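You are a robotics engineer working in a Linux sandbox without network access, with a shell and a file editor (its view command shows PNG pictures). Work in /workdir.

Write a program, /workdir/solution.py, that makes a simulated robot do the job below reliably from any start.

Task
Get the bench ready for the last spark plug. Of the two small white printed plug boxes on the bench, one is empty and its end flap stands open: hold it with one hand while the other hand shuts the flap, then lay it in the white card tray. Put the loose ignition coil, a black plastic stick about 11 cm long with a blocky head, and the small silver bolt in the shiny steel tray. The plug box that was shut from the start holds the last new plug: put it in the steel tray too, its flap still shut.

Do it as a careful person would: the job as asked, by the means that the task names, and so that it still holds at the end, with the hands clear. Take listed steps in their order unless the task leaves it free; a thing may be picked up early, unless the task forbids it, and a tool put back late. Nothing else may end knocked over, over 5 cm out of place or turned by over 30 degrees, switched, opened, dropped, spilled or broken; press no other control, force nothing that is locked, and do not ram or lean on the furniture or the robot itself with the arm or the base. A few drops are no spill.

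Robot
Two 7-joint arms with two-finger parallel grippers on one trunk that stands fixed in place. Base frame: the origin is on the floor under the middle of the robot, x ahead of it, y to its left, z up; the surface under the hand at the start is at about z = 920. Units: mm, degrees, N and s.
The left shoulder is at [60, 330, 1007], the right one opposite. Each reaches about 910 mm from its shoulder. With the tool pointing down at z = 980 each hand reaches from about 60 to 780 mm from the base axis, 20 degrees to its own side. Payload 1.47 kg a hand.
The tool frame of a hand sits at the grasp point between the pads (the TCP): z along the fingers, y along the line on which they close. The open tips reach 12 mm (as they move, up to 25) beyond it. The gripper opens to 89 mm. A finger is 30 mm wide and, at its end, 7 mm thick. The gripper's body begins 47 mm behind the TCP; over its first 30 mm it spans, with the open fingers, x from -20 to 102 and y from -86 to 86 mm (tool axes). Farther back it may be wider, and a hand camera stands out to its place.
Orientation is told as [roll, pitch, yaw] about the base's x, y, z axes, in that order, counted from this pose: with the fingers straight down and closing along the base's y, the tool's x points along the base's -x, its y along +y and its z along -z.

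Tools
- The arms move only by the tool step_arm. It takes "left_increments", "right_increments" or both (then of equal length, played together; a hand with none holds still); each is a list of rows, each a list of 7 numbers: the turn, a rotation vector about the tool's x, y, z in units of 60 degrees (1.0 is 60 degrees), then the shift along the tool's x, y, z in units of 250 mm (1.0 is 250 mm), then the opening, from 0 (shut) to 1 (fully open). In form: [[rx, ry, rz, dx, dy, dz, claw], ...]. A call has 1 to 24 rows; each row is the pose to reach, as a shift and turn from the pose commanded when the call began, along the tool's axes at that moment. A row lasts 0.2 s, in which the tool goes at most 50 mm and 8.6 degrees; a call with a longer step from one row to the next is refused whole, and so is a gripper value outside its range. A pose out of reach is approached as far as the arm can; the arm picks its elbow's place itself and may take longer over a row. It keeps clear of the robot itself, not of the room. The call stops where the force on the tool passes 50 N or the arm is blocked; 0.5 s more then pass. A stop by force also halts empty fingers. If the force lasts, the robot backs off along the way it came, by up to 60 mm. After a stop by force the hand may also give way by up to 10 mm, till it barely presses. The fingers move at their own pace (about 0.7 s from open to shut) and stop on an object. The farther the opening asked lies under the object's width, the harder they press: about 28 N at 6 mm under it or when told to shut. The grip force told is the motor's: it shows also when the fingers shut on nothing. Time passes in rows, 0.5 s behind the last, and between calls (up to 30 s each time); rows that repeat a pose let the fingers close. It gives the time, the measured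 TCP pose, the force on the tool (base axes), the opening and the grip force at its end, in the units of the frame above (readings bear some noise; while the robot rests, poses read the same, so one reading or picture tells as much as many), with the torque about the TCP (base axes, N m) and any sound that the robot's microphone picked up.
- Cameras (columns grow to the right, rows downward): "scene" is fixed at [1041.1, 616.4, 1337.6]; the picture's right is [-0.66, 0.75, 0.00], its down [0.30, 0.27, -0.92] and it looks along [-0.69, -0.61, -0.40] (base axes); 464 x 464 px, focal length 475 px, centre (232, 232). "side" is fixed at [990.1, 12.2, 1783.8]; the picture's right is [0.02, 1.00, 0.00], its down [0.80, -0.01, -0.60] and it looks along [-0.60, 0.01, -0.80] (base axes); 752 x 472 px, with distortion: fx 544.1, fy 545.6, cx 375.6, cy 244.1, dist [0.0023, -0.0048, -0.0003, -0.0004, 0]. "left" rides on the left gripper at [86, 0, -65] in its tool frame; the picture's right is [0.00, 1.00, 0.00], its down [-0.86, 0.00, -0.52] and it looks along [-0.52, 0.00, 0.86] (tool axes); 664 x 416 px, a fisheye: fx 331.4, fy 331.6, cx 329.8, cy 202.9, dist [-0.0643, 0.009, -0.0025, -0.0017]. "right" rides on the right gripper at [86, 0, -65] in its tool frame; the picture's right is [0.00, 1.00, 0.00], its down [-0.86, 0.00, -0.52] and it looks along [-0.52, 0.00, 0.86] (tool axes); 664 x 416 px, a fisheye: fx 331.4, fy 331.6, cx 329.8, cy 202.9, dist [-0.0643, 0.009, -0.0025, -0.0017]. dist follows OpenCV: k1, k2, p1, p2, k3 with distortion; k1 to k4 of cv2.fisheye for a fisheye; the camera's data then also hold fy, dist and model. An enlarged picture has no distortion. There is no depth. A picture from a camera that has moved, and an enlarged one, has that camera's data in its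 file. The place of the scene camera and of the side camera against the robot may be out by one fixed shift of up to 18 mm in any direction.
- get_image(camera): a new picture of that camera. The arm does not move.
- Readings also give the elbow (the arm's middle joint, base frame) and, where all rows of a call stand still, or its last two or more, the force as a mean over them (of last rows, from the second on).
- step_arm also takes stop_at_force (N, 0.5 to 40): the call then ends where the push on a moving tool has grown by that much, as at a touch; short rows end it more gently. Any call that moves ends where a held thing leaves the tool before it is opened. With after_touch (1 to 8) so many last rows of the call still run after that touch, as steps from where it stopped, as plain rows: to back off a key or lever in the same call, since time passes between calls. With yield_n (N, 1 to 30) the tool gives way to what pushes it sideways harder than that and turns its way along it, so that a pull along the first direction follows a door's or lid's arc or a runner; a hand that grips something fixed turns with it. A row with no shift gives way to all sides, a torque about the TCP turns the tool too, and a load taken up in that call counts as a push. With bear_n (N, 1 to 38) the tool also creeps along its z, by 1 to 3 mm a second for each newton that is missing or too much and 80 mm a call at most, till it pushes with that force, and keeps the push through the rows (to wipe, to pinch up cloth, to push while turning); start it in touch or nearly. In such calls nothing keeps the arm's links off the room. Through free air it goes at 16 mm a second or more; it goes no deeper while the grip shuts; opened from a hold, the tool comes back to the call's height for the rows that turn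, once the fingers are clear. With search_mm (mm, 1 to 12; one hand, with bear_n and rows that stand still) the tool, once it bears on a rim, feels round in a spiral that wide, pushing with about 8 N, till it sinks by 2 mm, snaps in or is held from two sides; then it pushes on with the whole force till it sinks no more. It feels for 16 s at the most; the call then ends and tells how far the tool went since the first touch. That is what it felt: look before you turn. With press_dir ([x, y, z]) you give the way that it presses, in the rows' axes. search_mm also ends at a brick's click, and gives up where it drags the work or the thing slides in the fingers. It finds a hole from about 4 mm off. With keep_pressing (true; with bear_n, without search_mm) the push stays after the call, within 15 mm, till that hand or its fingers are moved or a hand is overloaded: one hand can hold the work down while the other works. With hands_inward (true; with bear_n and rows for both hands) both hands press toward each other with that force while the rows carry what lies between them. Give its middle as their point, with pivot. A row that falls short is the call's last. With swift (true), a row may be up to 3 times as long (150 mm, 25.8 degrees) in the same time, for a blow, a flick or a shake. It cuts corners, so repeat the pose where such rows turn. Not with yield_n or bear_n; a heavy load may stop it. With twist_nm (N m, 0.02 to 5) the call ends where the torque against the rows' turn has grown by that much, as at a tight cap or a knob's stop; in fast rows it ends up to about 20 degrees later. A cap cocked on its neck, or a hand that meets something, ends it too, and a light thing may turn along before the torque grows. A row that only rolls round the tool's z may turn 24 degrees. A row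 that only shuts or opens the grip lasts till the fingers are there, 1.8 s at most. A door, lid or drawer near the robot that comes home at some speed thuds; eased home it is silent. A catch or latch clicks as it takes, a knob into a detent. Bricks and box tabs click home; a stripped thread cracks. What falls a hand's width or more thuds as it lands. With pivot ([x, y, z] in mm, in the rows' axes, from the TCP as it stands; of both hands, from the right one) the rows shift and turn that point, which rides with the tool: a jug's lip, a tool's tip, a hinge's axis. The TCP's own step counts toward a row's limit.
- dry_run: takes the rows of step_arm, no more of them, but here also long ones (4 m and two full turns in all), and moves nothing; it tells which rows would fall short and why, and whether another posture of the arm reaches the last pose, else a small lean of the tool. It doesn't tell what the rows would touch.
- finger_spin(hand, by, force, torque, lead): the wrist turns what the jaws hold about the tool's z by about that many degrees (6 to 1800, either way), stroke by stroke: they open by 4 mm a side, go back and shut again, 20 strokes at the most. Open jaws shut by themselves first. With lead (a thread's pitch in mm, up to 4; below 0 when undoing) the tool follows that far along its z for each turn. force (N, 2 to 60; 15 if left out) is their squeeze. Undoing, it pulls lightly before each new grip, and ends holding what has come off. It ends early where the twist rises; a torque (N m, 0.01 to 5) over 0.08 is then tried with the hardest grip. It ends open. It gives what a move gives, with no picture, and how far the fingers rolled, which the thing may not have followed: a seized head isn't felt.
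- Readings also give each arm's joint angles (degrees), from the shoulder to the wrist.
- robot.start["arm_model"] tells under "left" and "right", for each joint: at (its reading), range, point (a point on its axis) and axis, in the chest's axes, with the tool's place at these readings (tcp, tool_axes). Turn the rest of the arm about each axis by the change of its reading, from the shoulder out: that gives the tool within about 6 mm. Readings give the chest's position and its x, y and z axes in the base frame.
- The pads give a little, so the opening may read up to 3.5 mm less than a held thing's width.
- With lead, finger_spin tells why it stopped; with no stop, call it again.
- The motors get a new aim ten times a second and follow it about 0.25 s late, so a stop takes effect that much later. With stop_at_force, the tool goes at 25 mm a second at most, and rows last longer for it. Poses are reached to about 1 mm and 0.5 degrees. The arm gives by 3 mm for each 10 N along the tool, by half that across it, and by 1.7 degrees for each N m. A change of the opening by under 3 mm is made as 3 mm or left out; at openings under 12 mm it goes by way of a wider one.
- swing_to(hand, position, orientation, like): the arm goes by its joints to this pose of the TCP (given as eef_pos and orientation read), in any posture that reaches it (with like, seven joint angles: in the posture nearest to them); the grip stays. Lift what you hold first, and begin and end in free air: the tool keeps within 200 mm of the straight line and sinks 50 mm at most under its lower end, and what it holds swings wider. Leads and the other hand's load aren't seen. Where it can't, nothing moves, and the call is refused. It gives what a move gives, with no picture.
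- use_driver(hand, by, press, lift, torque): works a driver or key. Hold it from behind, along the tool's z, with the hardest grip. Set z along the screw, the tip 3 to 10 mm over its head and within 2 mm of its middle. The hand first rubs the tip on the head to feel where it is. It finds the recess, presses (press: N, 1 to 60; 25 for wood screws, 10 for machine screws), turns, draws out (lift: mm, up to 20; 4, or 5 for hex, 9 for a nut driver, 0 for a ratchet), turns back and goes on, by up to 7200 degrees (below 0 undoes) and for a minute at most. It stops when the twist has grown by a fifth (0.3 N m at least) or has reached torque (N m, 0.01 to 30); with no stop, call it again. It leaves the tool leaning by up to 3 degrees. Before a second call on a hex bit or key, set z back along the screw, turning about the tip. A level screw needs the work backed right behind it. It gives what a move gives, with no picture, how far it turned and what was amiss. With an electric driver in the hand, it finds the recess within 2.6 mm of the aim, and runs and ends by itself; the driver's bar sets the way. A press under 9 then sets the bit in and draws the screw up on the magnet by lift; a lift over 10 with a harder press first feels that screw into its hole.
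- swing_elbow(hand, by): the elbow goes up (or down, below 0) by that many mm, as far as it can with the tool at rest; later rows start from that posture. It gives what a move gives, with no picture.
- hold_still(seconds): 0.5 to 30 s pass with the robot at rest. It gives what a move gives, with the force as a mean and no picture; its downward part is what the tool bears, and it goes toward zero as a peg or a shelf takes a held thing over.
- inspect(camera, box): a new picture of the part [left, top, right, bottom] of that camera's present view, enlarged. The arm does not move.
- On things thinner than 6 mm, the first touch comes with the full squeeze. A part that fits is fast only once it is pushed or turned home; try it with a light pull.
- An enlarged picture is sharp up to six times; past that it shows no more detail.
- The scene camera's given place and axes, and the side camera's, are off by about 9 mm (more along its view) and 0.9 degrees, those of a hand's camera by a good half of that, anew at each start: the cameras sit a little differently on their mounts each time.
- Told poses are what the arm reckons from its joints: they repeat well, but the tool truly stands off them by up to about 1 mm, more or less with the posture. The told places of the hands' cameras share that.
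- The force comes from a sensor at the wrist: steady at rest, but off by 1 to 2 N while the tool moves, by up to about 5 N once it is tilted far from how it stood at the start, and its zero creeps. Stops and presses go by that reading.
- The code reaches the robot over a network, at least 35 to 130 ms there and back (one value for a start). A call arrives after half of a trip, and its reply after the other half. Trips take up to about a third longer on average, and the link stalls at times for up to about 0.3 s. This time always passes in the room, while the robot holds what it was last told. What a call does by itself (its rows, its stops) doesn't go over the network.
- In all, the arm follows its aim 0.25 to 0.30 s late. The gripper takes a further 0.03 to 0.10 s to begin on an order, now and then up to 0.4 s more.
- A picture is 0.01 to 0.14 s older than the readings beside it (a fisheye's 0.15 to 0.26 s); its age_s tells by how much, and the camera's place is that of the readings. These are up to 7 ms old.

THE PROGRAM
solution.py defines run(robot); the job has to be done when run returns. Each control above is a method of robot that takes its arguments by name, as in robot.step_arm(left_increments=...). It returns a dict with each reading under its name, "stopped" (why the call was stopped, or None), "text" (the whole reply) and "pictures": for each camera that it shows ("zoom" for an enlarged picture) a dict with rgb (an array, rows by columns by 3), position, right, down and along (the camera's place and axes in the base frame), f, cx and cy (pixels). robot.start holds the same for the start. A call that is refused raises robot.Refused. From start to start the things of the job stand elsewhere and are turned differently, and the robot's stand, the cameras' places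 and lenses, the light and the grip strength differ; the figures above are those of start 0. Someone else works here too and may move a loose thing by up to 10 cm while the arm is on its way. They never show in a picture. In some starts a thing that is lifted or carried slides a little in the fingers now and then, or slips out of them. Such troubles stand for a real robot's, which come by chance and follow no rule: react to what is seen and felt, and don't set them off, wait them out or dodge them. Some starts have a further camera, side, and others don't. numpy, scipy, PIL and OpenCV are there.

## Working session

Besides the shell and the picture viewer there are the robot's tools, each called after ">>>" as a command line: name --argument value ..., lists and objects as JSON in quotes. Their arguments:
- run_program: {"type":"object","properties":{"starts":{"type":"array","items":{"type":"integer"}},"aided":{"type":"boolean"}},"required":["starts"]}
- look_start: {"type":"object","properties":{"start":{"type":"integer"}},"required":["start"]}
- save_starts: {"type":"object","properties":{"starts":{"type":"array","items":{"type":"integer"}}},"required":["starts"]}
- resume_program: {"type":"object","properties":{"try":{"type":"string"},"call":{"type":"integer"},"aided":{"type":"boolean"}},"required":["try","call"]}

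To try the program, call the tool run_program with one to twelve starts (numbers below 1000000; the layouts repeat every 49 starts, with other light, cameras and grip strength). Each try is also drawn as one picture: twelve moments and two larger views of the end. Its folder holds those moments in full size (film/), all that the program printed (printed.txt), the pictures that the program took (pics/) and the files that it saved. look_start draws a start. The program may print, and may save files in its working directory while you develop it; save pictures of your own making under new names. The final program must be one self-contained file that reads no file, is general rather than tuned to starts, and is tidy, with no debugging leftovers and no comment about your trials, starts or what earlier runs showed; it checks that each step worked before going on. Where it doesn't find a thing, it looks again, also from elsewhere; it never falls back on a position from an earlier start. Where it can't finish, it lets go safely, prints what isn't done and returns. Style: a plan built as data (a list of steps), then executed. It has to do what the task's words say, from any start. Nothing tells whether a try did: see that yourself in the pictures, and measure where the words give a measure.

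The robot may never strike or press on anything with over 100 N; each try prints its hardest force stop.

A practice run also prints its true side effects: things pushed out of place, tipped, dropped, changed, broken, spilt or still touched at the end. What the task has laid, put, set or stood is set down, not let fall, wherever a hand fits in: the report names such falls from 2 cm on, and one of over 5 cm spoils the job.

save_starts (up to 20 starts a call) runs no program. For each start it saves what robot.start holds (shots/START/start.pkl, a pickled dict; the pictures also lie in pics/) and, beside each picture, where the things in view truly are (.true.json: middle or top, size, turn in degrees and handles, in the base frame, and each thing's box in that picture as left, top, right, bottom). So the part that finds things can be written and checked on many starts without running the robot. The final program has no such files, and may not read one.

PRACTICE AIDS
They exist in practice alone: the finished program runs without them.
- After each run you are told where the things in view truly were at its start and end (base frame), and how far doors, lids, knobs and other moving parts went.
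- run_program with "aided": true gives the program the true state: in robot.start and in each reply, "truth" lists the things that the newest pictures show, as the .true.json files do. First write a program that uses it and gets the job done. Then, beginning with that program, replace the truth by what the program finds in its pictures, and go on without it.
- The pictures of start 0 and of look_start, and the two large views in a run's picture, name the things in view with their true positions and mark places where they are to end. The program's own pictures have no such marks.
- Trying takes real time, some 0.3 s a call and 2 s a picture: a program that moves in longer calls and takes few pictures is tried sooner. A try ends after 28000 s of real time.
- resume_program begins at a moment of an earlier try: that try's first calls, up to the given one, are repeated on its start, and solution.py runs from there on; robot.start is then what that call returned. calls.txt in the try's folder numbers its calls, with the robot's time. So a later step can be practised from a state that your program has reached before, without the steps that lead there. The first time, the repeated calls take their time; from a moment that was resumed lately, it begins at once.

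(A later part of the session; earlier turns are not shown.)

```bash
cd /workdir && cat src/60_job.py
```

```text
# ---------------------------------------------------------------- what is known of the bench

SURVEY = [((540, 300), 90, 0), ((400, 220), 0, 28), ((660, 220), 0, 30), ((520, 170), -100, 0), ((370, 140), 90, 0)]
MOST_SURVEYS = 6
WANDER = 130.0


class Bench:
    """The things of the job, where they lie, and the views that show the room between them."""

    def __init__(self, arms):
        self.arms = arms
        self.things = {thing.name: thing for thing in (
            Thing("steel tray", (STEEL_TRAY,), wall=3.5),
            Thing("card tray", (CARD_TRAY,), wall=2.0),
            Thing("empty box", (OPEN_BOX,), BOX_WIDTH, 20, (-28, -35, -20, -8, 5, 20)),
            Thing("full box", (SHUT_BOX,), BOX_WIDTH, 19, (0, 10, -10, 20, -20, 30, -30), 0, (15, 21, 0)),
            Thing("coil", COILS, 21, 14, (3, 10, 16), -30, (-42, -23, 0)),
            Thing("bolt", (BOLT,), 12, 0, (-4, -12, 2), 0, (-48, 29, 90)))}
        self.backdrop, self.later_views, self.outline = [], [], None
        self.disproved = []

    def lying_things(self):
        loads = [arm.load for arm in self.arms]
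        return [thing for thing in self.things.values() if thing.pose is not None and thing not in loads]

    def trays_near(self, thing, pose, distance=0.0):
        return [tray for tray in self.lying_things()
                if tray.wall and not thing.wall and tray.depth(pose[:3, 3]) > -distance]

    def may_lie(self, thing, pose, tray=None):
        """Whether a place is on the bench, within reach and not that of another thing, but for a tray."""
        point = pose[:3, 3]
        return (cv2.pointPolygonTest(self.outline, WORK_AREA.cells(point).tolist(), True) > 5
                and min(np.linalg.norm(arm.shoulder - point) for arm in self.arms) < 920
                and (tray is None or tray.depth(point) > 12 - 0.3 * (thing.shape.reach - 15))
                and all(other.depth(point) < -3 for other in self.lying_things()
                        if other not in (thing, tray, *thing.contents)))

    def leave_out(self, views, things):
        for thing in things:
            views = [view.without(thing.body, 5.0) for view in views]
        return views

    def was_bare(self, thing, pose):
        """Whether the backdrop shows nothing but wood where a thing would lie."""
        return colour_evidence(clutter, best_views(self.backdrop, pose[:3, 3]), pose, thing.shape.inner) < 0.4

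    def take_survey(self, views):
        """Finds what is missing. Views in which all things of the job can be left out are kept as a backdrop."""
        self.outline = bench_outline(views)
        for thing in self.things.values():
            if thing.pose is None:
                self.identify(thing, views)
        if not any(thing.confirmed and thing.pose is None for thing in self.things.values()):
            self.backdrop, self.later_views = self.leave_out(views, self.lying_things()), []

    def identify(self, thing, views):
        """Picks a thing out in a survey, for a close look to confirm.

        A thing that was confirmed and has then gone missing cannot be what has lain elsewhere all along.
        """
        def allowed(pose):
            if thing.confirmed and not thing.wall:
                return self.may_lie(thing, pose) and self.was_bare(thing, pose)
            return self.may_lie(thing, pose) and all(apart(pose, p) > 15 for t, p in self.disproved if t is thing)

        def rank(sighting):
            return 0.0006 * max(np.linalg.norm(sighting.pose[:2, 3]) - 750, 0) - sighting.merit

        shapes = BOXES if thing.shapes[0] in BOXES else thing.shapes
        for sighting in sorted(search(shapes, views, WORK_AREA, 5, allowed), key=rank):
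            shape = true_shape(sighting, views)
            if shape in thing.shapes and sighting.merit > shape.least - (0.06 if thing.wall else 0.12):
                thing.confirmed |= bool(thing.wall)
                return self.note(thing, shape, sighting.pose)

    def turned_up(self, thing, views):
        """Sightings of a thing, near its place, on wood that the backdrop shows bare."""
        views = self.leave_out(views, [other for other in self.lying_things() if other not in (thing, *thing.contents)])
        sheet = Sheet.around(thing.pose[:3, 3], WANDER + thing.shape.reach, 1.2 if thing.shape.small else 2.0)
        sightings = search(thing.shapes, views, sheet, 3,
                           lambda pose: self.may_lie(thing, pose) and self.was_bare(thing, pose))
        return [sighting for sighting in sightings if sighting.fair and self.was_bare(thing, sighting.pose)
                and (sighting.in_view or thing.fell_at is not None)]

    def spot(self, thing, views):
        """Finds a thing in new views, where it was or on the wood near there. Tells whether it did.

        What was laid in a tray may be lost in the glare; it counts as there unless it clearly shows outside.
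        """
        on_wood = not self.trays_near(thing, thing.pose)
        expected = levelled(thing.pose, BENCH + TRAY_FLOOR * (not on_wood) + thing.shape.rest)
        still, sightings = fit(thing.shape, views, expected, (6, 6, 7), on_wood=on_wood), self.turned_up(thing, views)
        if any(thing in tray.contents for tray in self.things.values()):
            sightings = ([sighting for sighting in sightings if sighting.sure and sighting.match > 0.55]
                         or [judge(thing.shape, views, expected, on_wood)])
        elif on_wood and (still.sure or thing.confirmed and still.in_view and still.match > 0.6):
            sightings.append(still)
        elif not thing.confirmed:
            sightings = [sighting for sighting in sightings if sighting.sure]
        if sightings:
            best = max(sightings, key=lambda s: s.match - 0.0005 * apart(s.pose, expected))
            self.note(thing, best.shape, best.pose)
            thing.confirmed = True
        return bool(sightings)

    def spot_in_trays(self, thing, views):
        """Finds a thing in a tray or on its rim, where it must be if it fell there. Tells whether it did."""
        last, leeway = (thing.pose, -10) if thing.fell_at is None else (thing.fell_at, 25)
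        sightings, floor = [], BENCH + TRAY_FLOOR
        for tray in self.trays_near(thing, last, 40):
            found = search(thing.shapes, self.leave_out(views, [c for c in tray.contents if c is not thing]),
                           Sheet.around(tray.pose[:3, 3], 130, 1.5), 5,
                           lambda pose: self.may_lie(thing, pose, tray), floor)
            sightings += [sighting for sighting in found if sighting.sure]
        for tray in self.trays_near(thing, last, leeway):
            inward = unit(tray.pose[:3, 3] - last[:3, 3]) * max(22 - tray.depth(last[:3, 3]), 0)
            inside = levelled(shifted(last, inward), floor + thing.shape.rest)
            sighting = fit(thing.shape, views, inside, (12, 12, 15), on_wood=False)
            sightings += [sighting] * bool(thing.shape.small or sighting.merit > 0)
        if sightings:
            best = max(sightings, key=lambda s: s.merit - 0.002 * apart(s.pose, last))
            self.note(thing, best.shape, best.pose)
        return bool(sightings)

    def note(self, thing, shape, pose):
        """Takes a pose for a thing's place. A tray takes its contents along; a thing may be in a tray."""
        if thing.pose is not None and (thing.wall or shape is SHUT_BOX):
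            pose = pose @ lying(0, 0, 0, 180 * (angle_between(pose, thing.pose) > 90))
        for content in thing.contents:
            content.pose = pose @ inverse(thing.pose) @ content.pose
        thing.shape, thing.pose = shape, pose
        self.unlist(thing)
        for tray in self.trays_near(thing, pose):
            if tray.has_room_for(thing):
                tray.contents.append(thing)

    def unlist(self, thing):
        for tray in self.things.values():
            tray.contents = [content for content in tray.contents if content is not thing]

    def forget(self, thing):
        self.disproved = self.disproved[-3:] + [(thing, thing.pose)] * (not thing.wall)
        self.unlist(thing)
        thing.pose, thing.contents = None, []

    def room_around(self, thing):
        return self.room(Sheet.around(thing.pose[:3, 3], 150, 1.5), thing)

    def room(self, sheet, thing):
        """The free room on the bench and in the trays, but for one thing."""
        views = self.leave_out(self.backdrop + self.later_views, [thing] * (thing in self.lying_things()))
        room, points = Room.seen(views, sheet), sheet.points(BENCH)
        for other in self.lying_things():
            near = np.linalg.norm(points - other.pose[:3, 3], axis=-1) < other.shape.reach + 40
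            if other in self.trays_near(thing, thing.pose):
                room.distances[near] = other.floor_room(points[near], thing)
            elif other is not thing:
                room.distances[near] = np.minimum(room.distances[near], -other.depth(points[near]))
        return room


# ---------------------------------------------------------------- the skills

class Job:
    """The skills that the plan calls on, and the goals that they reach."""

    def __init__(self, robot):
        self.link = Link(robot)
        self.right, self.left = self.arms = [Arm(self.link, name) for name in HANDS]
        self.bench = Bench(self.arms)
        self.first_views = {arm: arm.view() for arm in self.arms}
        self.surveys, self.missed, self.flap_clicked, self.reviewed = 0, None, False, False

    def other(self, arm):
        return self.left if arm is self.right else self.right

    def eye(self, arm):
        """The arm whose camera serves an arm: its own, unless that alone is dazzled."""
        return self.other(arm) if arm.dazzled and not self.other(arm).dazzled else arm

    def nearest_arm(self, thing):
        return min(self.arms, key=lambda arm: np.linalg.norm(arm.shoulder - thing.pose[:3, 3]))

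    def holder(self, thing):
        return next((arm for arm in self.arms if arm.load is thing), None)

    # ------------------------------------------------------------ looking

    def visit(self, arm, pose):
        """Takes an empty hand, wide open, to a pose in free air, with the other arm out of its way."""
        self.other(arm).park()
        arm.rise()
        arm.set_gap(FULL_GAP)
        arm.swing(pose)

    def survey(self):
        """Looks over the whole bench with both hands, each time from other places, and finds what is missing."""
        self.recover()
        views = {arm: [] for arm in self.arms}
        offset = 30 * np.array([np.sin(2 * self.surveys), np.sin(3 * self.surveys)])
        self.surveys += 1
        for near, (place, yaw, lean) in product((self.left, self.right), SURVEY):
            arm, point = self.eye(near), np.r_[(place + offset) * (1, near.side), BENCH]
            pose = frame(point + 300 * Z, facing(yaw * near.side, lean))
            if arm is not near:
                pose = arm.lookout(point, facing(heading(arm.outward(point)) + 180 * (yaw == 0)), BENCH + 280)
            if arm.posture(pose) is not None:
                self.visit(arm, pose)
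                views[arm].append(arm.look())
        while self.first_views:
            arm, first = self.first_views.popitem()
            arm.mount_error = calibrate(views[arm] + [first], arm.mount_error)
        self.bench.take_survey(views[self.left] + views[self.right])

    def know(self, *things):
        for thing in things:
            if thing.pose is None and self.surveys < MOST_SURVEYS:
                self.survey()
            if thing.pose is None:
                raise Trouble(f"the {thing.name} is not to be seen on the bench")

    def look(self, arm):
        """A new view of the bench, without what the hand holds."""
        view = arm.look()
        if arm.load:
            return view.without(arm.load_body(), 5.0)
        if arm.pose[2, 3] > LOOKOUT_HEIGHT - 20:
            self.bench.later_views = self.bench.later_views[-1:] + [view]
        return view

    def sight(self, arm, thing):
        """Makes sure of where a thing is; if need be from higher up and from other sides, once the hand is empty."""
        point, views = thing.pose[:3, 3], []
        arm, yaws = self.eye(arm), (None if self.eye(arm) is arm else 30, 0, 75, -75)
        for yaw in yaws:
            if yaw is not None:
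                axes = facing(heading(arm.outward(point)) + yaw)
                self.visit(arm, arm.lookout(point + 60 * axes[:, 0], axes, BENCH + 240))
            views.append(self.look(arm))
            for tray in self.bench.trays_near(thing, thing.pose, 40):
                self.bench.spot(tray, views[-1:])
            if self.bench.spot(thing, views[-1:]):
                return views[-1]
            if arm.load:
                arm.trusted, self.missed = False, thing
                raise Trouble(f"the {thing.name} is not where it was")
        if not (self.bench.spot(thing, views[1:]) or self.bench.spot_in_trays(thing, views[1:])):
            self.bench.forget(thing)
            raise Trouble(f"the {thing.name} is no longer where it was")
        return views[-1]

    def confirm(self, arm, thing):
        """Takes a last look at a thing before the hand goes down, if its own camera is of use.

        If a thing moves a second time as a load comes near, it may be the load that hangs low and pushes it.
        """
        before = thing.pose
        if self.eye(arm) is arm:
            self.sight(arm, thing)
        if difference(before, thing.pose) > 20:
            arm.surprises += 1
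            arm.trusted &= arm.surprises < 2
            raise Trouble(f"the {thing.name} is no longer where it was")

    def follow_up(self, arm):
        """Raises an empty hand, and sees where what it last held has come to lie."""
        arm.rise()
        thing, arm.released = arm.released, None
        if thing:
            arm.set_gap(FULL_GAP)
            self.sight(arm, thing)

    # ------------------------------------------------------------ taking and laying

    def approach(self, thing, onward):
        """Chooses a grasp, and brings its hand to where it looks down on the thing."""
        grasp = best_grasp(self.arms, thing, self.bench.room_around(thing), onward)
        arm = grasp.arm
        lookout = arm.lookout(placed(thing.pose, grasp.along * X), grasp.hover()[:3, :3])
        if difference(arm.pose, lookout) > 40 or arm.asked < FULL_GAP:
            self.visit(arm, lookout)
        return grasp

    def take(self, thing, onward):
        """Picks a thing up, looking at it anew on the way, with the hold that serves best for what follows."""
        self.sight(self.approach(thing, onward).arm, thing)
        grasp, room = self.approach(thing, onward), self.bench.room_around(thing)
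        if thing.draws < 3 and (grasp.crowding(room) + 10 * thing.misses > 25 or room.at(thing.body).min() < -2):
            self.draw_clear(grasp.arm, thing, way_out(thing, room))
            raise Trouble(f"the {thing.name} had first to be drawn clear of what lies by it")
        grasp.arm.glide(grasp.hover(), grasp.opening)
        self.confirm(grasp.arm, thing)
        grasp.arm.set_gap(grasp.opening)
        thing.misses += 1
        self.grip(grasp)
        thing.misses = thing.draws = 0
        return grasp.arm

    def draw_clear(self, arm, thing, shift):
        """Presses the shut finger tips lightly on a thing and slides it along, unless they have met a rim instead."""
        top = placed(thing.pose, thing.shape.top * Z) + 10 * unit(shift)
        high = arm.lookout(top, facing(heading(shift)), BENCH + 110)
        low = frame(top - (tip_reach(0) - 6) * high[:3, 2], high[:3, :3])
        arm.set_gap(0)
        arm.carry(high)
        arm.released, thing.misses, thing.draws = thing, 0, thing.draws + 1
        touched = arm.play(line(high, low, 2.5), feel=3)
        if touched and not (thing.shape.small and arm.pose[2, 3] > low[2, 3] + 13):
            arm.play(line(arm.pose, shifted(arm.pose, shift), 4), bear_n=6)
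            self.bench.note(thing, thing.shape, shifted(thing.pose, shift))
        self.follow_up(arm)

    def grip(self, grasp):
        arm, thing, hover, low = grasp.arm, grasp.thing, grasp.hover(), grasp.pose(grasp.opening)
        if difference(arm.pose, hover) > 6:
            arm.carry(hover)
        touched = arm.play(line(arm.pose, hover, 4) + line(hover, low, 4.5), feel=7)
        if touched and arm.pose[2, 3] > low[2, 3] + 3:
            raise Trouble(f"the fingers met something above the {thing.name}")
        raised = (arm.pose[2, 3] - low[2, 3] + 1.5) * Z * touched
        gaps = np.arange(thing.width + 2, grasp.opening - 2, 4)[::-1].tolist()
        arm.play([shifted(grasp.pose(gap), raised) for gap in gaps], gaps)
        arm.set_gap(thing.squeeze)
        self.bench.unlist(thing)
        self.reviewed = False
        arm.load, arm.held, arm.trusted, arm.surprises = thing, grasp.held(), True, 0
        arm.check_load()
        if arm.read("finger_gap") > thing.width + 2.5:
            arm.let_go()
            arm.set_gap(grasp.opening)
            raise Trouble(f"the fingers hold something wider than the {thing.name}")
        arm.glide(hovering(arm.pose, thing.width), stride=12)

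    def set_down(self, arm, pose, leeway=16.0):
        """Lowers the load till it touches, at most the leeway too high; lets it go and sees where it lies."""
        thing, hover, near, beyond = arm.load, arm.above(pose, Z), shifted(pose, 8 * Z), shifted(pose, -9 * Z)
        if difference(arm.pose, hover) > 3:
            arm.carry(hover)
        touched = arm.play(line(arm.pose, near, 3.5) + line(near, beyond, 1.4), feel=4)
        if arm.pose[2, 3] > pose[2, 3] + leeway:
            arm.trusted = False
            arm.glide(hover, stride=12)
            raise Trouble(f"the {thing.name} met something on its way down")
        rest = shifted(arm.pose, 0.5 * Z * touched)
        arm.let_go()
        self.bench.note(thing, thing.shape, thing.pose)
        arm.play([rest] * 3, thing.width + RELEASE_PLAY)
        arm.glide(hover, stride=10)
        self.follow_up(arm)

    def put_aside(self, arm, taker):
        """Lays the load on a free part of the bench, from where an arm can take it anew, or else straight down."""
        thing, shunned = arm.load, []
        thing.detour *= 3
        self.other(arm).park()
        for _ in range(3):
            site = Site.on_bench(thing, self.bench.room(WORK_AREA, thing), arm, taker, shunned)
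            cost, pose = site.best(arm, arm.held)
            if cost == np.inf:
                break
            shunned.append(pose @ arm.held)
            try:
                return self.set_down(arm, pose, 16 if arm.trusted else 50)
            except Trouble:
                if not arm.load:
                    raise
        self.set_down(arm, shifted(arm.pose, (BENCH - arm.load_body()[:, 2].min()) * Z), np.inf)

    def recover(self, *kept):
        """Brings empty hands up into free air, and lays down what is not needed or not held as was thought."""
        for arm in self.arms:
            if not arm.load:
                self.follow_up(arm)
        for arm in self.arms:
            if arm.load and not (arm.load in kept and arm.trusted):
                self.put_aside(arm, arm)
        missed, self.missed = self.missed, None
        if missed:
            self.sight(self.nearest_arm(missed), missed)

    # ------------------------------------------------------------ the steps of the plan

    def put(self, thing, tray):
        """Puts a thing in a tray, or on the bench nearer to it if no one hold reaches both."""
        self.know(thing, tray)
        site = Site.in_tray(thing, tray)
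        arm = self.holder(thing) or self.take(thing, lambda arm, held: site.best(arm, held)[0])
        cost, pose = Site.in_tray(thing, tray).best(arm, arm.held)
        if cost > thing.detour + 3:
            return self.put_aside(arm, self.nearest_arm(tray))
        self.other(arm).park()
        place = inverse(tray.pose) @ pose @ arm.held
        arm.carry(arm.above(pose, Z))
        self.confirm(arm, tray)
        self.set_down(arm, tray.pose @ place @ inverse(arm.held))

    def shut_flap(self, box, tray):
        """One hand holds the box by its far end while the other folds the flap down and presses it home."""
        def onward(arm, held):
            return arm.strain(flap_work_pose(arm, held)) + site.best(arm, held)[0] if frees_flap(held) else np.inf

        self.know(box, tray)
        site = Site.in_tray(box, tray)
        holder = self.holder(box) or self.take(box, onward)
        pusher = self.other(holder)
        work = clear_flap_work_pose(holder, pusher, self.bench.room(WORK_AREA, box))
        if work is None or not frees_flap(holder.held):
            return self.put_aside(holder, holder)
        pusher.park()
        holder.carry(work)
        pusher.set_gap(0)
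        pusher.swing(holder.pose @ holder.held @ flap_watch_pose(holder))
        if not pusher.dazzled:
            self.measure_hold(holder, self.watch(holder, pusher))
        clicks = self.link.clicks
        self.fold(holder, pusher)
        self.flap_clicked |= self.link.clicks > clicks
        view, pose = self.watch(holder, pusher), holder.pose @ holder.held
        pusher.park()
        ajar = not self.flap_clicked and flap_evidence([view], pose, range(30, 101, 10)) > 0.4
        if ajar or mouth_evidence(view, pose) > 0.5:
            holder.trusted = False
            raise Trouble("the flap still stands open")
        box.shapes, box.shape = (SHUT_BOX,), SHUT_BOX

    def measure_hold(self, holder, view):
        """Corrects the pose of the box between the fingers, if a view shows that it has slid."""
        shape, held, pose = holder.load.shape, holder.held, holder.pose @ holder.held
        sighting = max((fit(shape, [view], shifted(pose, -sunk * Z), (14, 8, 15), HELD_FREEDOMS, on_wood=False)
                        for sunk in (0, 16)), key=lambda sighting: sighting.match)
        if sighting.match > max(judge(shape, [view], pose, False).match + 0.03, 0.55):
            holder.held = inverse(holder.pose) @ sighting.pose
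        if inverse(holder.held)[2, 3] > inverse(held)[2, 3] + 12:
            holder.trusted = False
            raise Trouble("the box has slid half out of the fingers")

    def watch(self, holder, pusher):
        """The pusher's view of the held box, without the hand that holds it."""
        view = pusher.look()
        holder.check_load()
        for spans in jaw_blocks(BOX_WIDTH):
            view = view.without(placed(holder.pose, block(*spans, 15)), 1.0)
        return view

    def fold(self, holder, pusher):
        """Sweeps the shut finger tips round the hinge, presses the flap home and backs off."""
        box, watch_pose = holder.pose @ holder.held, pusher.pose
        arc = [box @ finger_edge_at(on_flap(angle, 17)) for angle in range(170, 19, -15)]
        ready = box @ finger_edge_at(HINGE + (15, 0, 40))
        pusher.glide(ready)
        holder.check_load()
        try:
            if not pusher.play(line(pusher.pose, arc[0], 5) + arc[1:], feel=8):
                pusher.play(line(pusher.pose, box @ finger_edge_at(HINGE - (6, 0, 17)), 1.2), feel=5)
        finally:
            back = shifted(pusher.pose, 25 * box[:3, 0])
            clear = box @ finger_edge_at(HINGE + (45, 0, 45))
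            pusher.play(line(pusher.pose, back, 10) + line(back, clear) + line(clear, watch_pose))

    def review(self, *trays):
        """Looks into the trays once more; what has got out of one is noted where it lies."""
        self.know(*trays)
        for tray in trays:
            arm = self.eye(self.nearest_arm(tray))
            self.visit(arm, arm.lookout(tray.pose[:3, 3], facing(heading(arm.outward(tray.pose[:3, 3])) + 90 * arm.side)))
            view = self.sight(arm, tray)
            for thing in list(tray.contents):
                self.bench.spot(thing, [view])
        self.reviewed = True

    def clear_hands(self):
        for arm in self.arms:
            arm.park()

    # ------------------------------------------------------------ their goals

    def has_surveyed(self):
        return self.bench.outline is not None

    def flap_is_shut(self, box, _tray):
        return box.shape is SHUT_BOX

    def lies_in(self, thing, tray):
        """A long thing that fell into its tray is to be laid there anew, as long as the fingers can get at it."""
        relaid = thing.fell_at is None or thing.shape.small or thing.misses + thing.draws > 2
        return thing in tray.contents and relaid

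    def has_reviewed(self, *_trays):
        return self.reviewed

    def hands_are_clear(self):
        return all(not arm.load and difference(arm.pose, arm.rest) < 12 for arm in self.arms)
```

```bash
cd /workdir && cat src/00_head.py src/40_arm.py src/70_run.py
```

```text
"""Get the bench ready for the last spark plug.

Lengths are in mm, angles in degrees, poses are 4 x 4 matrices in the base frame.
The frame of a thing has x along its length and z up, and lies on its long axis.
"""
from collections import Counter
from copy import copy
from dataclasses import dataclass, field
from functools import lru_cache
from itertools import combinations, product

import cv2
import numpy as np
from scipy.optimize import least_squares
from scipy.spatial.transform import Rotation

BENCH = 920.0
X, Y, Z = np.eye(3)
HANDS = ("right", "left")


class Trouble(Exception):
    """A step did not work out; the message says what was seen or felt."""


# ---------------------------------------------------------------- geometry

def turn(axis, degrees):
    """The rotation matrix about a unit axis."""
    angle = np.radians(degrees)
    skew = np.array([[0, -axis[2], axis[1]], [axis[2], 0, -axis[0]], [-axis[1], axis[0], 0]])
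    return np.eye(3) + np.sin(angle) * skew + (1 - np.cos(angle)) * skew @ skew


def frame(position=(0, 0, 0), axes=np.eye(3)):
    pose = np.eye(4)
    pose[:3, :3], pose[:3, 3] = axes, position
    return pose


def lying(x, y, z, yaw):
    return frame((x, y, z), turn(Z, yaw))


def levelled(pose, z):
    return lying(*pose[:2, 3], z, heading(pose[:3, 0]))


def shifted(pose, offset):
    return frame(offset) @ pose


def inverse(pose):
    return frame(-pose[:3, :3].T @ pose[:3, 3], pose[:3, :3].T)


def placed(pose, points):
    return np.asarray(points, float) @ pose[:3, :3].T + pose[:3, 3]


def unit(vector):
    return vector / np.linalg.norm(vector, axis=-1, keepdims=True)


def heading(vector):
    return np.degrees(np.arctan2(vector[1], vector[0]))


def apart(a, b):
    """The distance between two poses, seen from above."""
    return np.linalg.norm(a[:2, 3] - b[:2, 3])


def rotvec(axes):
    return Rotation.from_matrix(axes).as_rotvec(degrees=True)


def angle_between(a, b):
    return np.linalg.norm(rotvec(a[:3, :3].T @ b[:3, :3]))


def difference(a, b):
    """How far two poses differ, with a degree counted as a millimetre."""
    return np.linalg.norm(a[:3, 3] - b[:3, 3]) + angle_between(a, b)


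def between(a, b, share):
    spin = Rotation.from_rotvec(share * rotvec(a[:3, :3].T @ b[:3, :3]), degrees=True).as_matrix()
    return frame(a[:3, 3] + share * (b[:3, 3] - a[:3, 3]), a[:3, :3] @ spin)


def line(a, b, stride=40.0):
    """The poses of a straight way, one for each row of a move."""
    count = int(max(np.linalg.norm(b[:3, 3] - a[:3, 3]) / stride, angle_between(a, b) / 7.5)) + 1
    return [between(a, b, (k + 1) / count) for k in range(count)]


def facing(yaw, lean=0.0):
    """Tool axes with the fingers down and the camera towards yaw, then leant so that the camera rises."""
    return turn(Z, yaw) @ np.diag([1.0, -1.0, -1.0]) @ turn(Y, lean)


def nudge(values):
    """The pose of a shift and a rotation vector."""
    return frame(values[:3], Rotation.from_rotvec(values[3:], degrees=True).as_matrix())


def block(xs, ys, zs, spacing=5.0):
    """Points that fill a block."""
    ticks = [np.linspace(a, b, int(np.ceil(abs(b - a) / spacing)) + 1) for a, b in (xs, ys, zs)]
    return np.stack(np.meshgrid(*ticks), -1).reshape(-1, 3)


def tip_reach(gap):
    """How far the finger tips stand beyond the TCP at an opening."""
    return np.sqrt(55.0 ** 2 - ((gap - 18.0) / 2) ** 2) - 30.0


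def jaw_blocks(gap):
    """The fingers, their linkage and the front of the gripper's body, in the tool frame."""
    tip, inner = tip_reach(gap), gap / 2
    finger = [((-15, 15), (inner, inner + 7), (tip - 8, tip)),
              ((-15, 15), (inner, inner + 14), (tip - 38, tip - 8)),
              ((-17, 17), (inner, inner + 30), (tip - 56, tip - 38)),
              ((-19, 19), (inner, max(inner + 42, 62)), (tip - 80, tip - 56))]
    mirrored = [(xs, (-ys[1], -ys[0]), zs) for xs, ys, zs in finger]
    return finger + mirrored + [((-26, 26), (-52, 52), (-80, -47))]


@lru_cache(maxsize=None)
def hand_points(gap):
    """Points that stand for the whole hand with its camera, in the tool frame."""
    blocks = jaw_blocks(gap) + [((66, 104), (-18, 18), (-90, -47)), ((-56, -26), (-25, 25), (-130, -90))]
    return np.concatenate([block(*spans, 7.5 if spans[2][1] > 0 else 15) for spans in blocks])


# ---------------------------------------------------------------- the arms

FULL_GAP = 89.0
CARRY_HEIGHT = BENCH + 45
LOOKOUT_HEIGHT = BENCH + 150
WRIST_BEHIND, WRIST_ASIDE, STRETCH = 247.0, 76.0, 638.0


def hovering(pose, gap, load=np.empty((0, 3)), way=None):
    """A pose, drawn back along the fingers or along a way till the hand and a load's points are at carrying height."""
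    way = pose[:3, 2] if way is None else way
    lowest = placed(pose, np.r_[hand_points(gap), load])[:, 2].min()
    return shifted(pose, way * (CARRY_HEIGHT - lowest) / way[2])


def sagging(held, shape):
    """The points of a held thing in the tool frame, as low as it may come to hang if it slides in the fingers."""
    return placed(held, shape.body) + (0 if shape.small else 35) * Z


class Link:
    """The robot's controls, and the newest of each reading."""

    def __init__(self, robot):
        self.robot, self.readings, self.clicks = robot, robot.start, 0

    def call(self, control, **arguments):
        try:
            reply = getattr(self.robot, control)(**arguments)
        except self.robot.Refused as refusal:
            raise Trouble(f"the robot refused {control} ({refusal})") from None
        self.readings = {**self.readings, **reply}
        self.clicks += "click" in str(reply.get("heard"))
        return reply


class Arm:
    """One arm: its geometry, its moves, its camera and what it holds."""

    def __init__(self, link, name):
        self.link, self.name, self.side = link, name, 1 if name == "left" else -1
        model = link.readings["arm_model"][name]
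        chest = frame(link.readings["chest position"], np.array(link.readings["chest axes"]).T)
        self.zero = np.array(model["at"])
        self.limits = np.array(model["range"])
        self.points = placed(chest, model["point"])
        self.axes = unit(np.array(model["axis"]) @ chest[:3, :3].T)
        self.tool = chest @ frame(model["tcp"], Rotation.from_matrix(np.transpose(model["tool_axes"])).as_matrix())
        self.shoulder = self.points[0]
        self.rest = frame((330, 500 * self.side, BENCH + 300), facing(30 * self.side))
        self.mount_error = np.eye(4)
        self.asked = FULL_GAP
        self.load = self.held = self.released = None
        self.trusted, self.surprises, self.unreached = False, 0, []
        self.dazzled = self.view().is_dazzled()

    def read(self, name):
        return self.link.readings[f"{self.name}_{name}"]

    @property
    def pose(self):
        axes = Rotation.from_euler("xyz", self.read("orientation"), degrees=True).as_matrix() @ facing(180)
        return frame(self.read("eef_pos"), axes)

    def outward(self, point):
        return unit((point - self.shoulder) * (1, 1, 0))

    def wrist(self, pose):
        outward, along = self.outward(pose[:3, 3]), pose[:3, 2]
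        return pose[:3, 3] - WRIST_BEHIND * along - WRIST_ASIDE * unit(outward - along * (outward @ along))

    def overreach(self, pose):
        """By how much the wrist would be too far from the shoulder."""
        return np.linalg.norm(self.wrist(pose) - self.shoulder) - STRETCH

    def forward(self, joints):
        """The tool's pose at these joint angles, and a point and the axis of each joint."""
        moved, points, axes = np.eye(4), [], []
        for point, axis, angle in zip(self.points, self.axes, joints - self.zero):
            points.append(placed(moved, point))
            axes.append(moved[:3, :3] @ axis)
            spin = turn(axis, angle)
            moved = moved @ frame(point - spin @ point, spin)
        return moved @ self.tool, np.array(points), np.array(axes)

    def posture(self, pose):
        """Joint angles well within their ranges that reach a pose with the elbow up, or None."""
        other_shoulder = self.shoulder * (1, -1, 1)
        if self.overreach(pose) > 0 or np.linalg.norm((self.wrist(pose) - other_shoulder)[:2]) < 230:
            return None
        joints = np.array([heading(self.outward(pose[:3, 3])) * self.axes[0, 2], 10, 0, 80, 0, 80, 0])
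        now, _, axes = self.forward(joints)
        joints[6] = axes[6, 2] * (heading(pose[:3, 0]) - heading(now[:3, 0]))
        untwist = np.array([0, 0, 0.03, 0, 0.015, 0, 0]) ** 2
        for _ in range(40):
            now, points, axes = self.forward(joints)
            error = np.r_[pose[:3, 3] - now[:3, 3], 5 * rotvec(pose[:3, :3] @ now[:3, :3].T)]
            slopes = np.r_[np.radians(np.cross(axes, now[:3, 3] - points)).T, 5 * axes.T]
            damping = np.diag(untwist + 1e-3 + 5e-5 * min(error @ error, 1e4))
            step = np.linalg.solve(slopes.T @ slopes + damping, slopes.T @ error - untwist * joints)
            joints = joints + step * min(1, 20 / np.abs(step).max())
            if np.linalg.norm(error) < 0.3:
                break
        joints[6] = (joints[6] + 180) % 360 - 180
        within = (joints > self.limits[:, 0] + 12) & (joints < self.limits[:, 1] - 12)
        return joints if np.linalg.norm(error) < 1 and within.all() and abs(joints[2]) < 40 else None

    def required_posture(self, pose):
        joints = self.posture(pose)
        if joints is None:
            raise Trouble(f"the {self.name} hand cannot reach {pose[:3, 3].round()}")
        return joints

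    def strain(self, pose):
        """A cost that grows near the ends of the arm's reach and of the wrist's turn; endless where it fell short."""
        joints = self.posture(pose)
        if joints is None or any(difference(pose, goal) < 40 for goal in self.unreached):
            return np.inf
        return 6 * ramp(abs(joints[6]), 110, 165) + 2 * ramp(self.overreach(pose), -15, 0) + 0.005 * abs(joints[6])

    def lookout(self, point, axes, height=LOOKOUT_HEIGHT):
        """A pose that points at a place from a height, as near to these axes as the arm can take."""
        tangent = np.cross(self.outward(point), Z)
        for yaw, tilt in product((0, 15, -15, 45, -45, 180), range(0, 50, 5)):
            turned = turn(tangent, tilt) @ turn(Z, yaw) @ axes
            pose = frame(point + turned[:, 2] * (height - point[2]) / turned[2, 2], turned)
            if turned[2, 2] < -0.5 and self.strain(pose) < np.inf:
                return pose
        raise Trouble(f"the {self.name} hand cannot look at {point.round()}")

    def load_points(self):
        """Points that stand for the load in the tool frame, with more room under one that is not held as thought."""
        return sagging(self.held, self.load.shape) + 20 * Z * (not self.trusted) if self.load else np.empty((0, 3))

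    def load_body(self):
        return placed(self.pose @ self.held, self.load.shape.body)

    def above(self, pose, way=None):
        """Where the hand, as it is now, hovers over a pose."""
        return hovering(pose, self.load.width if self.load else round(self.asked), self.load_points(), way)

    def play(self, path, gaps=None, feel=None, **guard):
        """Moves through poses; with feel, only till the push on the tool grows by that much. Tells if it touched."""
        gaps = np.broadcast_to(self.asked if gaps is None else gaps, len(path))
        guard.update({"stop_at_force": feel} if feel else {})
        for first in range(0, len(path), 20):
            base = inverse(self.pose)
            rows = [np.r_[rotvec((base @ pose)[:3, :3]) / 60, (base @ pose)[:3, 3] / 250, gap / FULL_GAP].tolist()
                    for pose, gap in zip(path[first:first + 20], gaps[first:])]
            stopped = self.link.call("step_arm", **{f"{self.name}_increments": rows}, **guard)["stopped"]
            self.asked = float(gaps[first + len(rows) - 1])
            self.check_load()
            if stopped and not feel:
                raise Trouble(f"the {self.name} arm stopped ({stopped})")
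            if stopped:
                return True
        return False

    def glide(self, pose, gap=None, stride=40.0):
        self.play(line(self.pose, pose, stride), gap)
        self.check_arrival(pose)

    def set_gap(self, gap):
        if gap != self.asked:
            self.play([self.pose], gap)

    def carry(self, goal):
        """Goes to a pose no lower than the carrying height, turning the way round that the wrist allows."""
        if difference(self.pose, goal) < 25:
            return self.glide(goal)
        start, joints = self.pose, self.required_posture(goal)
        yaws = [heading(self.forward(on_way)[0][:3, 0]) for on_way in np.linspace(self.read("joint angles"), joints, 9)]
        yaw = np.diff(np.unwrap(yaws, period=360)).sum()
        unturned = frame(goal[:3, 3], turn(Z, -yaw) @ goal[:3, :3])
        count = int(max(np.linalg.norm(goal[:3, 3] - start[:3, 3]) / 30, (abs(yaw) + angle_between(start, unturned)) / 7))
        outline, path = np.r_[hand_points(round(self.asked)), self.load_points()], [start]
        for share in np.arange(not self.load, count + 1) / (count + 1):
            pose = between(start, unturned, share)
            pose[:3, :3] = turn(Z, share * yaw) @ pose[:3, :3]
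            pose[2, 3] += max(CARRY_HEIGHT - placed(pose, outline)[:, 2].min(), 0)
            pose[:3, 3] -= 1.1 * max(self.overreach(pose), 0) * self.outward(pose[:3, 3])
            path += line(path[-1], pose, 45)
        self.play(path[1:] + line(path[-1], goal, 45))
        self.check_arrival(goal)

    def rise(self):
        """Draws the hand back along its fingers, and up to where it can swing freely."""
        pose = self.pose
        if pose[2, 3] < LOOKOUT_HEIGHT - 15:
            hover = max(self.above(pose), pose, key=lambda p: p[2, 3])
            below = hover[:3, 3] + hover[:3, 2] * (BENCH + 12 - hover[2, 3]) / hover[2, 2]
            self.play(line(pose, hover, 20) + line(hover, self.lookout(below, hover[:3, :3])))

    def swing(self, goal):
        """Takes the empty hand through free air to a pose, and the arm into its best posture there."""
        if difference(self.pose, goal) < 3:
            return
        self.rise()
        joints = self.required_posture(goal)
        angles = Rotation.from_matrix(goal[:3, :3] @ facing(180)).as_euler("xyz", degrees=True)
        try:
            self.link.call("swing_to", hand=self.name, position=goal[:3, 3].tolist(), orientation=angles.tolist(),
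                           like=joints.tolist())
        except Trouble:
            self.carry(goal)
        self.check_arrival(goal)

    def park(self):
        self.swing(self.rest)

    def view(self):
        """The newest picture of this hand's camera."""
        return View(self.link.readings["pictures"][self.name], self.pose, self.read("finger_gap"), self.mount_error)

    def look(self):
        self.link.call("hold_still", seconds=0.5)
        self.link.call("get_image", camera=self.name)
        self.check_load()
        return self.view()

    def check_arrival(self, goal):
        if difference(self.pose, goal) > 12:
            self.unreached.append(goal)
            raise Trouble(f"the {self.name} hand fell short of {goal[:3, 3].round()}")

    def check_load(self):
        """Notices when the fingers have shut on nothing."""
        if self.load and self.read("finger_gap") < self.asked + 1.5:
            self.let_go(dropped=True)
            raise Trouble(f"the {self.released.name} is not between the fingers")

    def let_go(self, dropped=False):
        """Notes that the load should now lie under where it was held."""
        thing = self.load
        thing.pose = levelled(self.pose @ self.held, BENCH + thing.shape.rest)
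        thing.fell_at = thing.pose if dropped else None
        self.released, self.load, self.held = thing, None, None


# ---------------------------------------------------------------- the plan

@dataclass(frozen=True)
class Step:
    """A skill, the goal that it is to reach, and the things that both concern."""
    words: str
    skill: callable
    goal: callable
    names: tuple = ()

    def things(self, job):
        return [job.bench.things[name] for name in self.names]

    def is_done(self, job):
        return self.goal(job, *self.things(job))

    def attempt(self, job):
        try:
            job.recover(*self.things(job))
            if not self.is_done(job):
                self.skill(job, *self.things(job))
        except (Trouble, ValueError, LookupError, cv2.error) as trouble:
            print(f"Trying to {self.words}: {trouble}.")


PLAN = [
    Step("look over the bench", Job.survey, Job.has_surveyed),
    Step("shut the flap of the empty box", Job.shut_flap, Job.flap_is_shut, ("empty box", "card tray")),
    Step("lay the empty box in the card tray", Job.put, Job.lies_in, ("empty box", "card tray")),
    Step("put the coil in the steel tray", Job.put, Job.lies_in, ("coil", "steel tray")),
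    Step("put the bolt in the steel tray", Job.put, Job.lies_in, ("bolt", "steel tray")),
    Step("put the full box in the steel tray", Job.put, Job.lies_in, ("full box", "steel tray")),
    Step("look into the trays once more", Job.review, Job.has_reviewed, ("steel tray", "card tray")),
    Step("take the hands clear", Job.clear_hands, Job.hands_are_clear),
]
ATTEMPTS = 12


def run(robot):
    """Always works at the first step whose goal is not reached, so a step that comes undone is done again."""
    job, attempts = Job(robot), Counter()
    while step := next((step for step in PLAN if attempts[step] < ATTEMPTS and not step.is_done(job)), None):
        attempts[step] += 1
        step.attempt(job)
    undone = [step.words for step in PLAN if not step.is_done(job)]
    print("Not done: " + "; ".join(undone) + "." if undone else "The bench is ready.")
```

```bash
cd /workdir && cat src/50_plan.py; ls runs | tail -15
```

```text
# ---------------------------------------------------------------- choosing grasps and places

TIP_CLEARANCE = 2.0
RELEASE_PLAY = 6.0
TALLEST = BENCH + 33
TRAY_FLOOR = 3.5


@dataclass(eq=False)
class Thing:
    """Something of the job, and what is known of it.

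    It is `width` wide at its `holds` (places along it, the best first) and is gripped with the opening `squeeze`.
    In a tray, the point `anchor` on its axis is best put at `berth` (x, y and yaw), or at a mirror image of that.
    `detour` is the cost of laying it on the bench to take it anew. A tray's floor ends `wall` inside its outline.
    `fell_at` is where it last left the fingers, unless it was set down. `misses` counts the grips that failed,
    `draws` the times that it was drawn clear of something.
    """
    name: str
    shapes: tuple
    width: float = 0.0
    squeeze: float = 0.0
    holds: tuple = ()
    anchor: float = 0.0
    berth: tuple = (0.0, 0.0, 0.0)
    detour: float = 13.0
    wall: float = 0.0
    shape: Shape = None
    pose: np.ndarray = None
    confirmed: bool = False
    fell_at: np.ndarray = None
    misses: int = 0
    draws: int = 0
    contents: list = field(default_factory=list)

    def depth(self, points):
        """How far inside its outline points of the base frame lie."""
        return self.shape.depth(placed(inverse(self.pose), points))

    @property
    def body(self):
        return placed(self.pose, self.shape.body)

    def floor_room(self, points, *ignored):
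        """How far points lie from a tray's walls and from the things in it."""
        return np.min([self.depth(points) - self.wall]
                      + [-thing.depth(points) for thing in self.contents if thing not in ignored], 0)

    def has_room_for(self, thing):
        """Whether a thing over this tray's floor can lie there, rather than on the rim or on another large thing."""
        small = [content for content in self.contents if content.shape.small]
        return thing.shape.small or self.floor_room(thing.body, thing, *small).min() > -6


@dataclass(eq=False)
class Grasp:
    """A way to take a thing. Lean stays in the hold; roll and skew only serve to get at the thing."""
    thing: Thing
    along: float
    flip: float
    lean: float
    roll: float
    skew: float
    play: float
    arm: Arm = None

    @property
    def opening(self):
        skew = np.radians(abs(self.skew))
        return round((self.thing.width + 30 * np.sin(skew)) / np.cos(skew) + self.play)

    def pose(self, gap):
        """The tool's pose at an opening: pointing at the hold, with the finger tips just clear of the ground."""
        axes = self.thing.pose[:3, :3] @ turn(Z, self.skew) @ turn(X, self.roll) @ facing(self.flip, self.lean)
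        lowest = (hand_points(gap)[hand_points(gap)[:, 2] > 0] @ axes[2]).min()
        back = (TIP_CLEARANCE - self.thing.shape.rest - lowest) / axes[2, 2]
        return frame(placed(self.thing.pose, self.along * X) + back * axes[:, 2], axes)

    def held(self):
        """The thing's pose in the tool frame, once the fingers have squared it up."""
        hold = placed(inverse(self.pose(self.thing.width)), placed(self.thing.pose, self.along * X))
        return frame(hold, facing(self.flip, self.lean).T) @ frame(-self.along * X)

    def hover(self):
        return hovering(self.pose(self.opening), self.opening)

    def awkwardness(self):
        return (1.5 * self.thing.holds.index(self.along) + 0.15 * abs(self.lean) + 0.3 * abs(self.roll)
                + 0.012 * self.roll ** 2 + 0.25 * abs(self.skew) + 0.6 * (16 - self.play))

    def crowding(self, room):
        """A cost for how near the hand comes to other things, to the bench and to wider parts of this thing."""
        thing = self.thing
        hand = placed(self.pose(self.opening), hand_points(self.opening))
        shut = placed(inverse(self.held()), hand_points(thing.width))
        if hand[:, 2].min() < BENCH or thing.shape.depth(shut[shut[:, 2] < thing.shape.top]).max() > 1.5:
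            return np.inf
        body = placed(self.pose(thing.width) @ self.held(), thing.shape.body) if self.skew else hand[:0]
        return 3.0 * max(6 - room.at(np.r_[hand[hand[:, 2] < TALLEST], body]).min(), 0)


def best_grasp(arms, thing, room, onward):
    """The grasp that costs least, together with what `onward` asks for going on from its hold."""
    rolls = (0, 8, -8) if thing.shape.small else (0, 8, -8, 16, -16, 24, -24)
    options = [Grasp(thing, *choice) for choice in product(
        thing.holds, (0, 180), (0, 10, 20, 30, -10), rolls, (0, 20, -20, 40, -40), (16, 9))]
    best, least, onward_costs = None, np.inf, {}
    for grasp in sorted(options, key=Grasp.awkwardness):
        if grasp.awkwardness() >= least:
            break
        crowding = None
        for arm in arms:
            grasp.arm = arm
            hover, hold = grasp.hover(), (arm, grasp.along, grasp.flip, grasp.lean)
            if arm.overreach(hover) > 0 or grasp.awkwardness() + onward_costs.get(hold, 0) >= least:
                continue
            if hold not in onward_costs:
                onward_costs[hold] = min(onward(arm, grasp.held()), thing.detour + 0.05 * abs(grasp.along))
            crowding = grasp.crowding(room) if crowding is None else crowding
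            way = difference(arm.pose, hover)
            cost = (grasp.awkwardness() + onward_costs[hold] + crowding + min(0.1 * way, 2) + 0.003 * way
                    + 6 * arm.dazzled)
            if cost < least and (cost := cost + arm.strain(hover)) < least:
                best, least = copy(grasp), cost
    if best is None:
        raise Trouble(f"no hand can take the {thing.name} where it lies")
    return best


def way_out(thing, room):
    """The shift along the ground that brings a thing into the freest room."""
    def freedom(shift):
        return (np.mean([np.minimum(room.at(thing.body + share * shift), 20) for share in (0.5, 1, 1)])
                - 0.02 * np.linalg.norm(shift))

    return max((length * turn(Z, yaw)[:, 0] for length, yaw in product((20, 35, 50, 65), range(0, 360, 15))),
               key=freedom)


class Site:
    """The places at which a thing could be laid on a floor, each with a cost, and the room around them."""

    def __init__(self, thing, floor, room, spots, yaws, dislike, wanted):
        self.thing, self.floor, self.room, self.wanted = thing, floor, room, wanted
        self.choices = []
        for yaw in yaws:
            turned = lying(0, 0, thing.shape.rest, yaw)
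            costs = dislike(spots, yaw) + self.crowding(spots, placed(turned, thing.shape.body[::2]))
            kept = np.argsort(costs)[:300]
            self.choices.append((turned, spots[kept], costs[kept]))
        self.least = min(costs[0] for _, _, costs in self.choices)

    @classmethod
    def in_tray(cls, thing, tray):
        """Things go to their berths, mirrored so as to match the first thing that was put in."""
        sheet = Sheet.around((0, 0), tray.shape.reach + 40, 1.5)
        points = sheet.points(0.0)
        room = Room(sheet, tray.floor_room(placed(tray.pose, points), thing))
        mirrors = list(product((1, -1), (1, -1)))
        for first in tray.contents[:1]:
            mirrors = [np.sign(placed(inverse(tray.pose) @ first.pose, first.anchor * X)[:2] * first.berth[:2])]

        def dislike(spots, yaw):
            anchors = (spots + thing.anchor * turn(Z, yaw)[:, 0])[:, None, :2]
            return (0.5 * np.linalg.norm(anchors - np.multiply(mirrors, thing.berth[:2]), axis=-1).min(1)
                    + 5 * abs(np.sin(np.radians(yaw - thing.berth[2]))))

        spots = points.reshape(-1, 3)
        return cls(thing, shifted(tray.pose, TRAY_FLOOR * Z), room, spots[tray.shape.depth(spots) > 12],
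                   range(0, 360, 90), dislike, 5.0)

    @classmethod
    def on_bench(cls, thing, room, giver, taker, shunned):
        """Free places that both arms reach with ease, near the giver's hand and with the thing's end to the taker."""
        spots = block((300, 650), (-500, 500), (0, 0), 12)
        for arm in (giver, taker):
            spots = spots[np.abs(np.linalg.norm((spots - arm.shoulder)[:, :2], axis=1) - 450) < 170]
        for pose in shunned:
            spots = spots[np.linalg.norm((spots - pose[:3, 3])[:, :2], axis=1) > 80]

        def dislike(spots, yaw):
            return (0.01 * np.linalg.norm((spots - giver.pose[:3, 3])[:, :2], axis=1)
                    + 2 * (1 + taker.outward(spots) @ turn(Z, yaw)[:, 0]))

        return cls(thing, frame(BENCH * Z), room, spots, range(0, 360, 30), dislike, 22.0)

    def crowding(self, spots, points, allowance=0.0):
        shortfall = np.maximum(self.wanted - allowance - self.room.at(spots[:, None] + points).min(1), 0)
        return (5 * shortfall + 4 * shortfall ** 2) / self.wanted ** 1.5 * 2

    def best(self, arm, held):
        """The cost and the tool's pose of the best place for an arm that holds the thing this way."""
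        gap, options = self.thing.width, []
        for turned, spots, costs in self.choices:
            hand = placed(turned @ inverse(held), hand_points(gap))
            low = hand[hand[:, 2] < max(TALLEST - BENCH, hand[:, 2].min() + 5)]
            costs = costs - self.least + self.crowding(spots, low, 2.0)
            options.append((costs.min(), self.floor @ shifted(turned, spots[costs.argmin()]) @ inverse(held)))
        best, least = None, np.inf
        for cost, pose in sorted(options, key=lambda option: option[0]):
            hover = hovering(pose, gap, sagging(held, self.thing.shape), Z)
            cost += min(0.03 * angle_between(arm.pose, hover), 1.5) if arm.load else 0
            if cost < least and (cost := cost + 2 * arm.strain(hover)) < least:
                best, least = pose, cost
        return least, best


def flap_work_pose(arm, held):
    """Where an arm holds a box for the other hand to shut its flap: midway, with the flap end raised a little."""
    pose = lying(470, 35 * arm.side, 0, -90 * arm.side) @ frame(axes=turn(Y, -15)) @ inverse(held)
    return hovering(pose, BOX_WIDTH, sagging(held, SHUT_BOX), Z)


def frees_flap(held):
    """Whether a hold keeps the hand and its camera well away from a box's flap end."""
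    hand = placed(inverse(held), hand_points(BOX_WIDTH))
    return held[0, 0] < 0 and (hand[:, 0] - 0.3 * hand[:, 2]).max() < 24


def finger_edge_at(point, yaw=0.0, lean=-30.0):
    """The pose, in a box's frame, that has the edge of the shut finger tips at a point."""
    return frame(point, facing(yaw, lean)) @ frame((15, 0, -tip_reach(0)))


def flap_watch_pose(holder):
    """Where, in a held box's frame, the other hand's camera sees the flap end from the side."""
    return finger_edge_at(HINGE + (40, 20 * holder.side, 45), 60 * holder.side, -20)


def clear_flap_work_pose(holder, pusher, room):
    """The holder's pose for the flap, shifted to over bare bench as far as both arms allow; None if they do not."""
    midway, shifts = flap_work_pose(holder, holder.held), block((-60, 120), (-180, 180), (0, 0), 20)
    clearances = room.at(shifts[:, None] + placed(midway @ holder.held, OPEN_BOX.body)).min(1)
    for shift in shifts[np.argsort(np.maximum(40 - clearances, 0) + 0.1 * np.linalg.norm(shifts, axis=1))]:
        work = shifted(midway, shift)
        pushes = [work @ holder.held @ pose for pose in (flap_watch_pose(holder), finger_edge_at(HINGE - 20 * Z))]
        if holder.posture(work) is not None and all(pusher.strain(pose) < 4 for pose in pushes):
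            return work
    return None


019_start38
020_start126
020_start129
021_start113
021_start126
021_start130
021_start131
021_start132
021_start133
021_start134
021_start135
021_start136
021_start137
021_start138
021_start139
```

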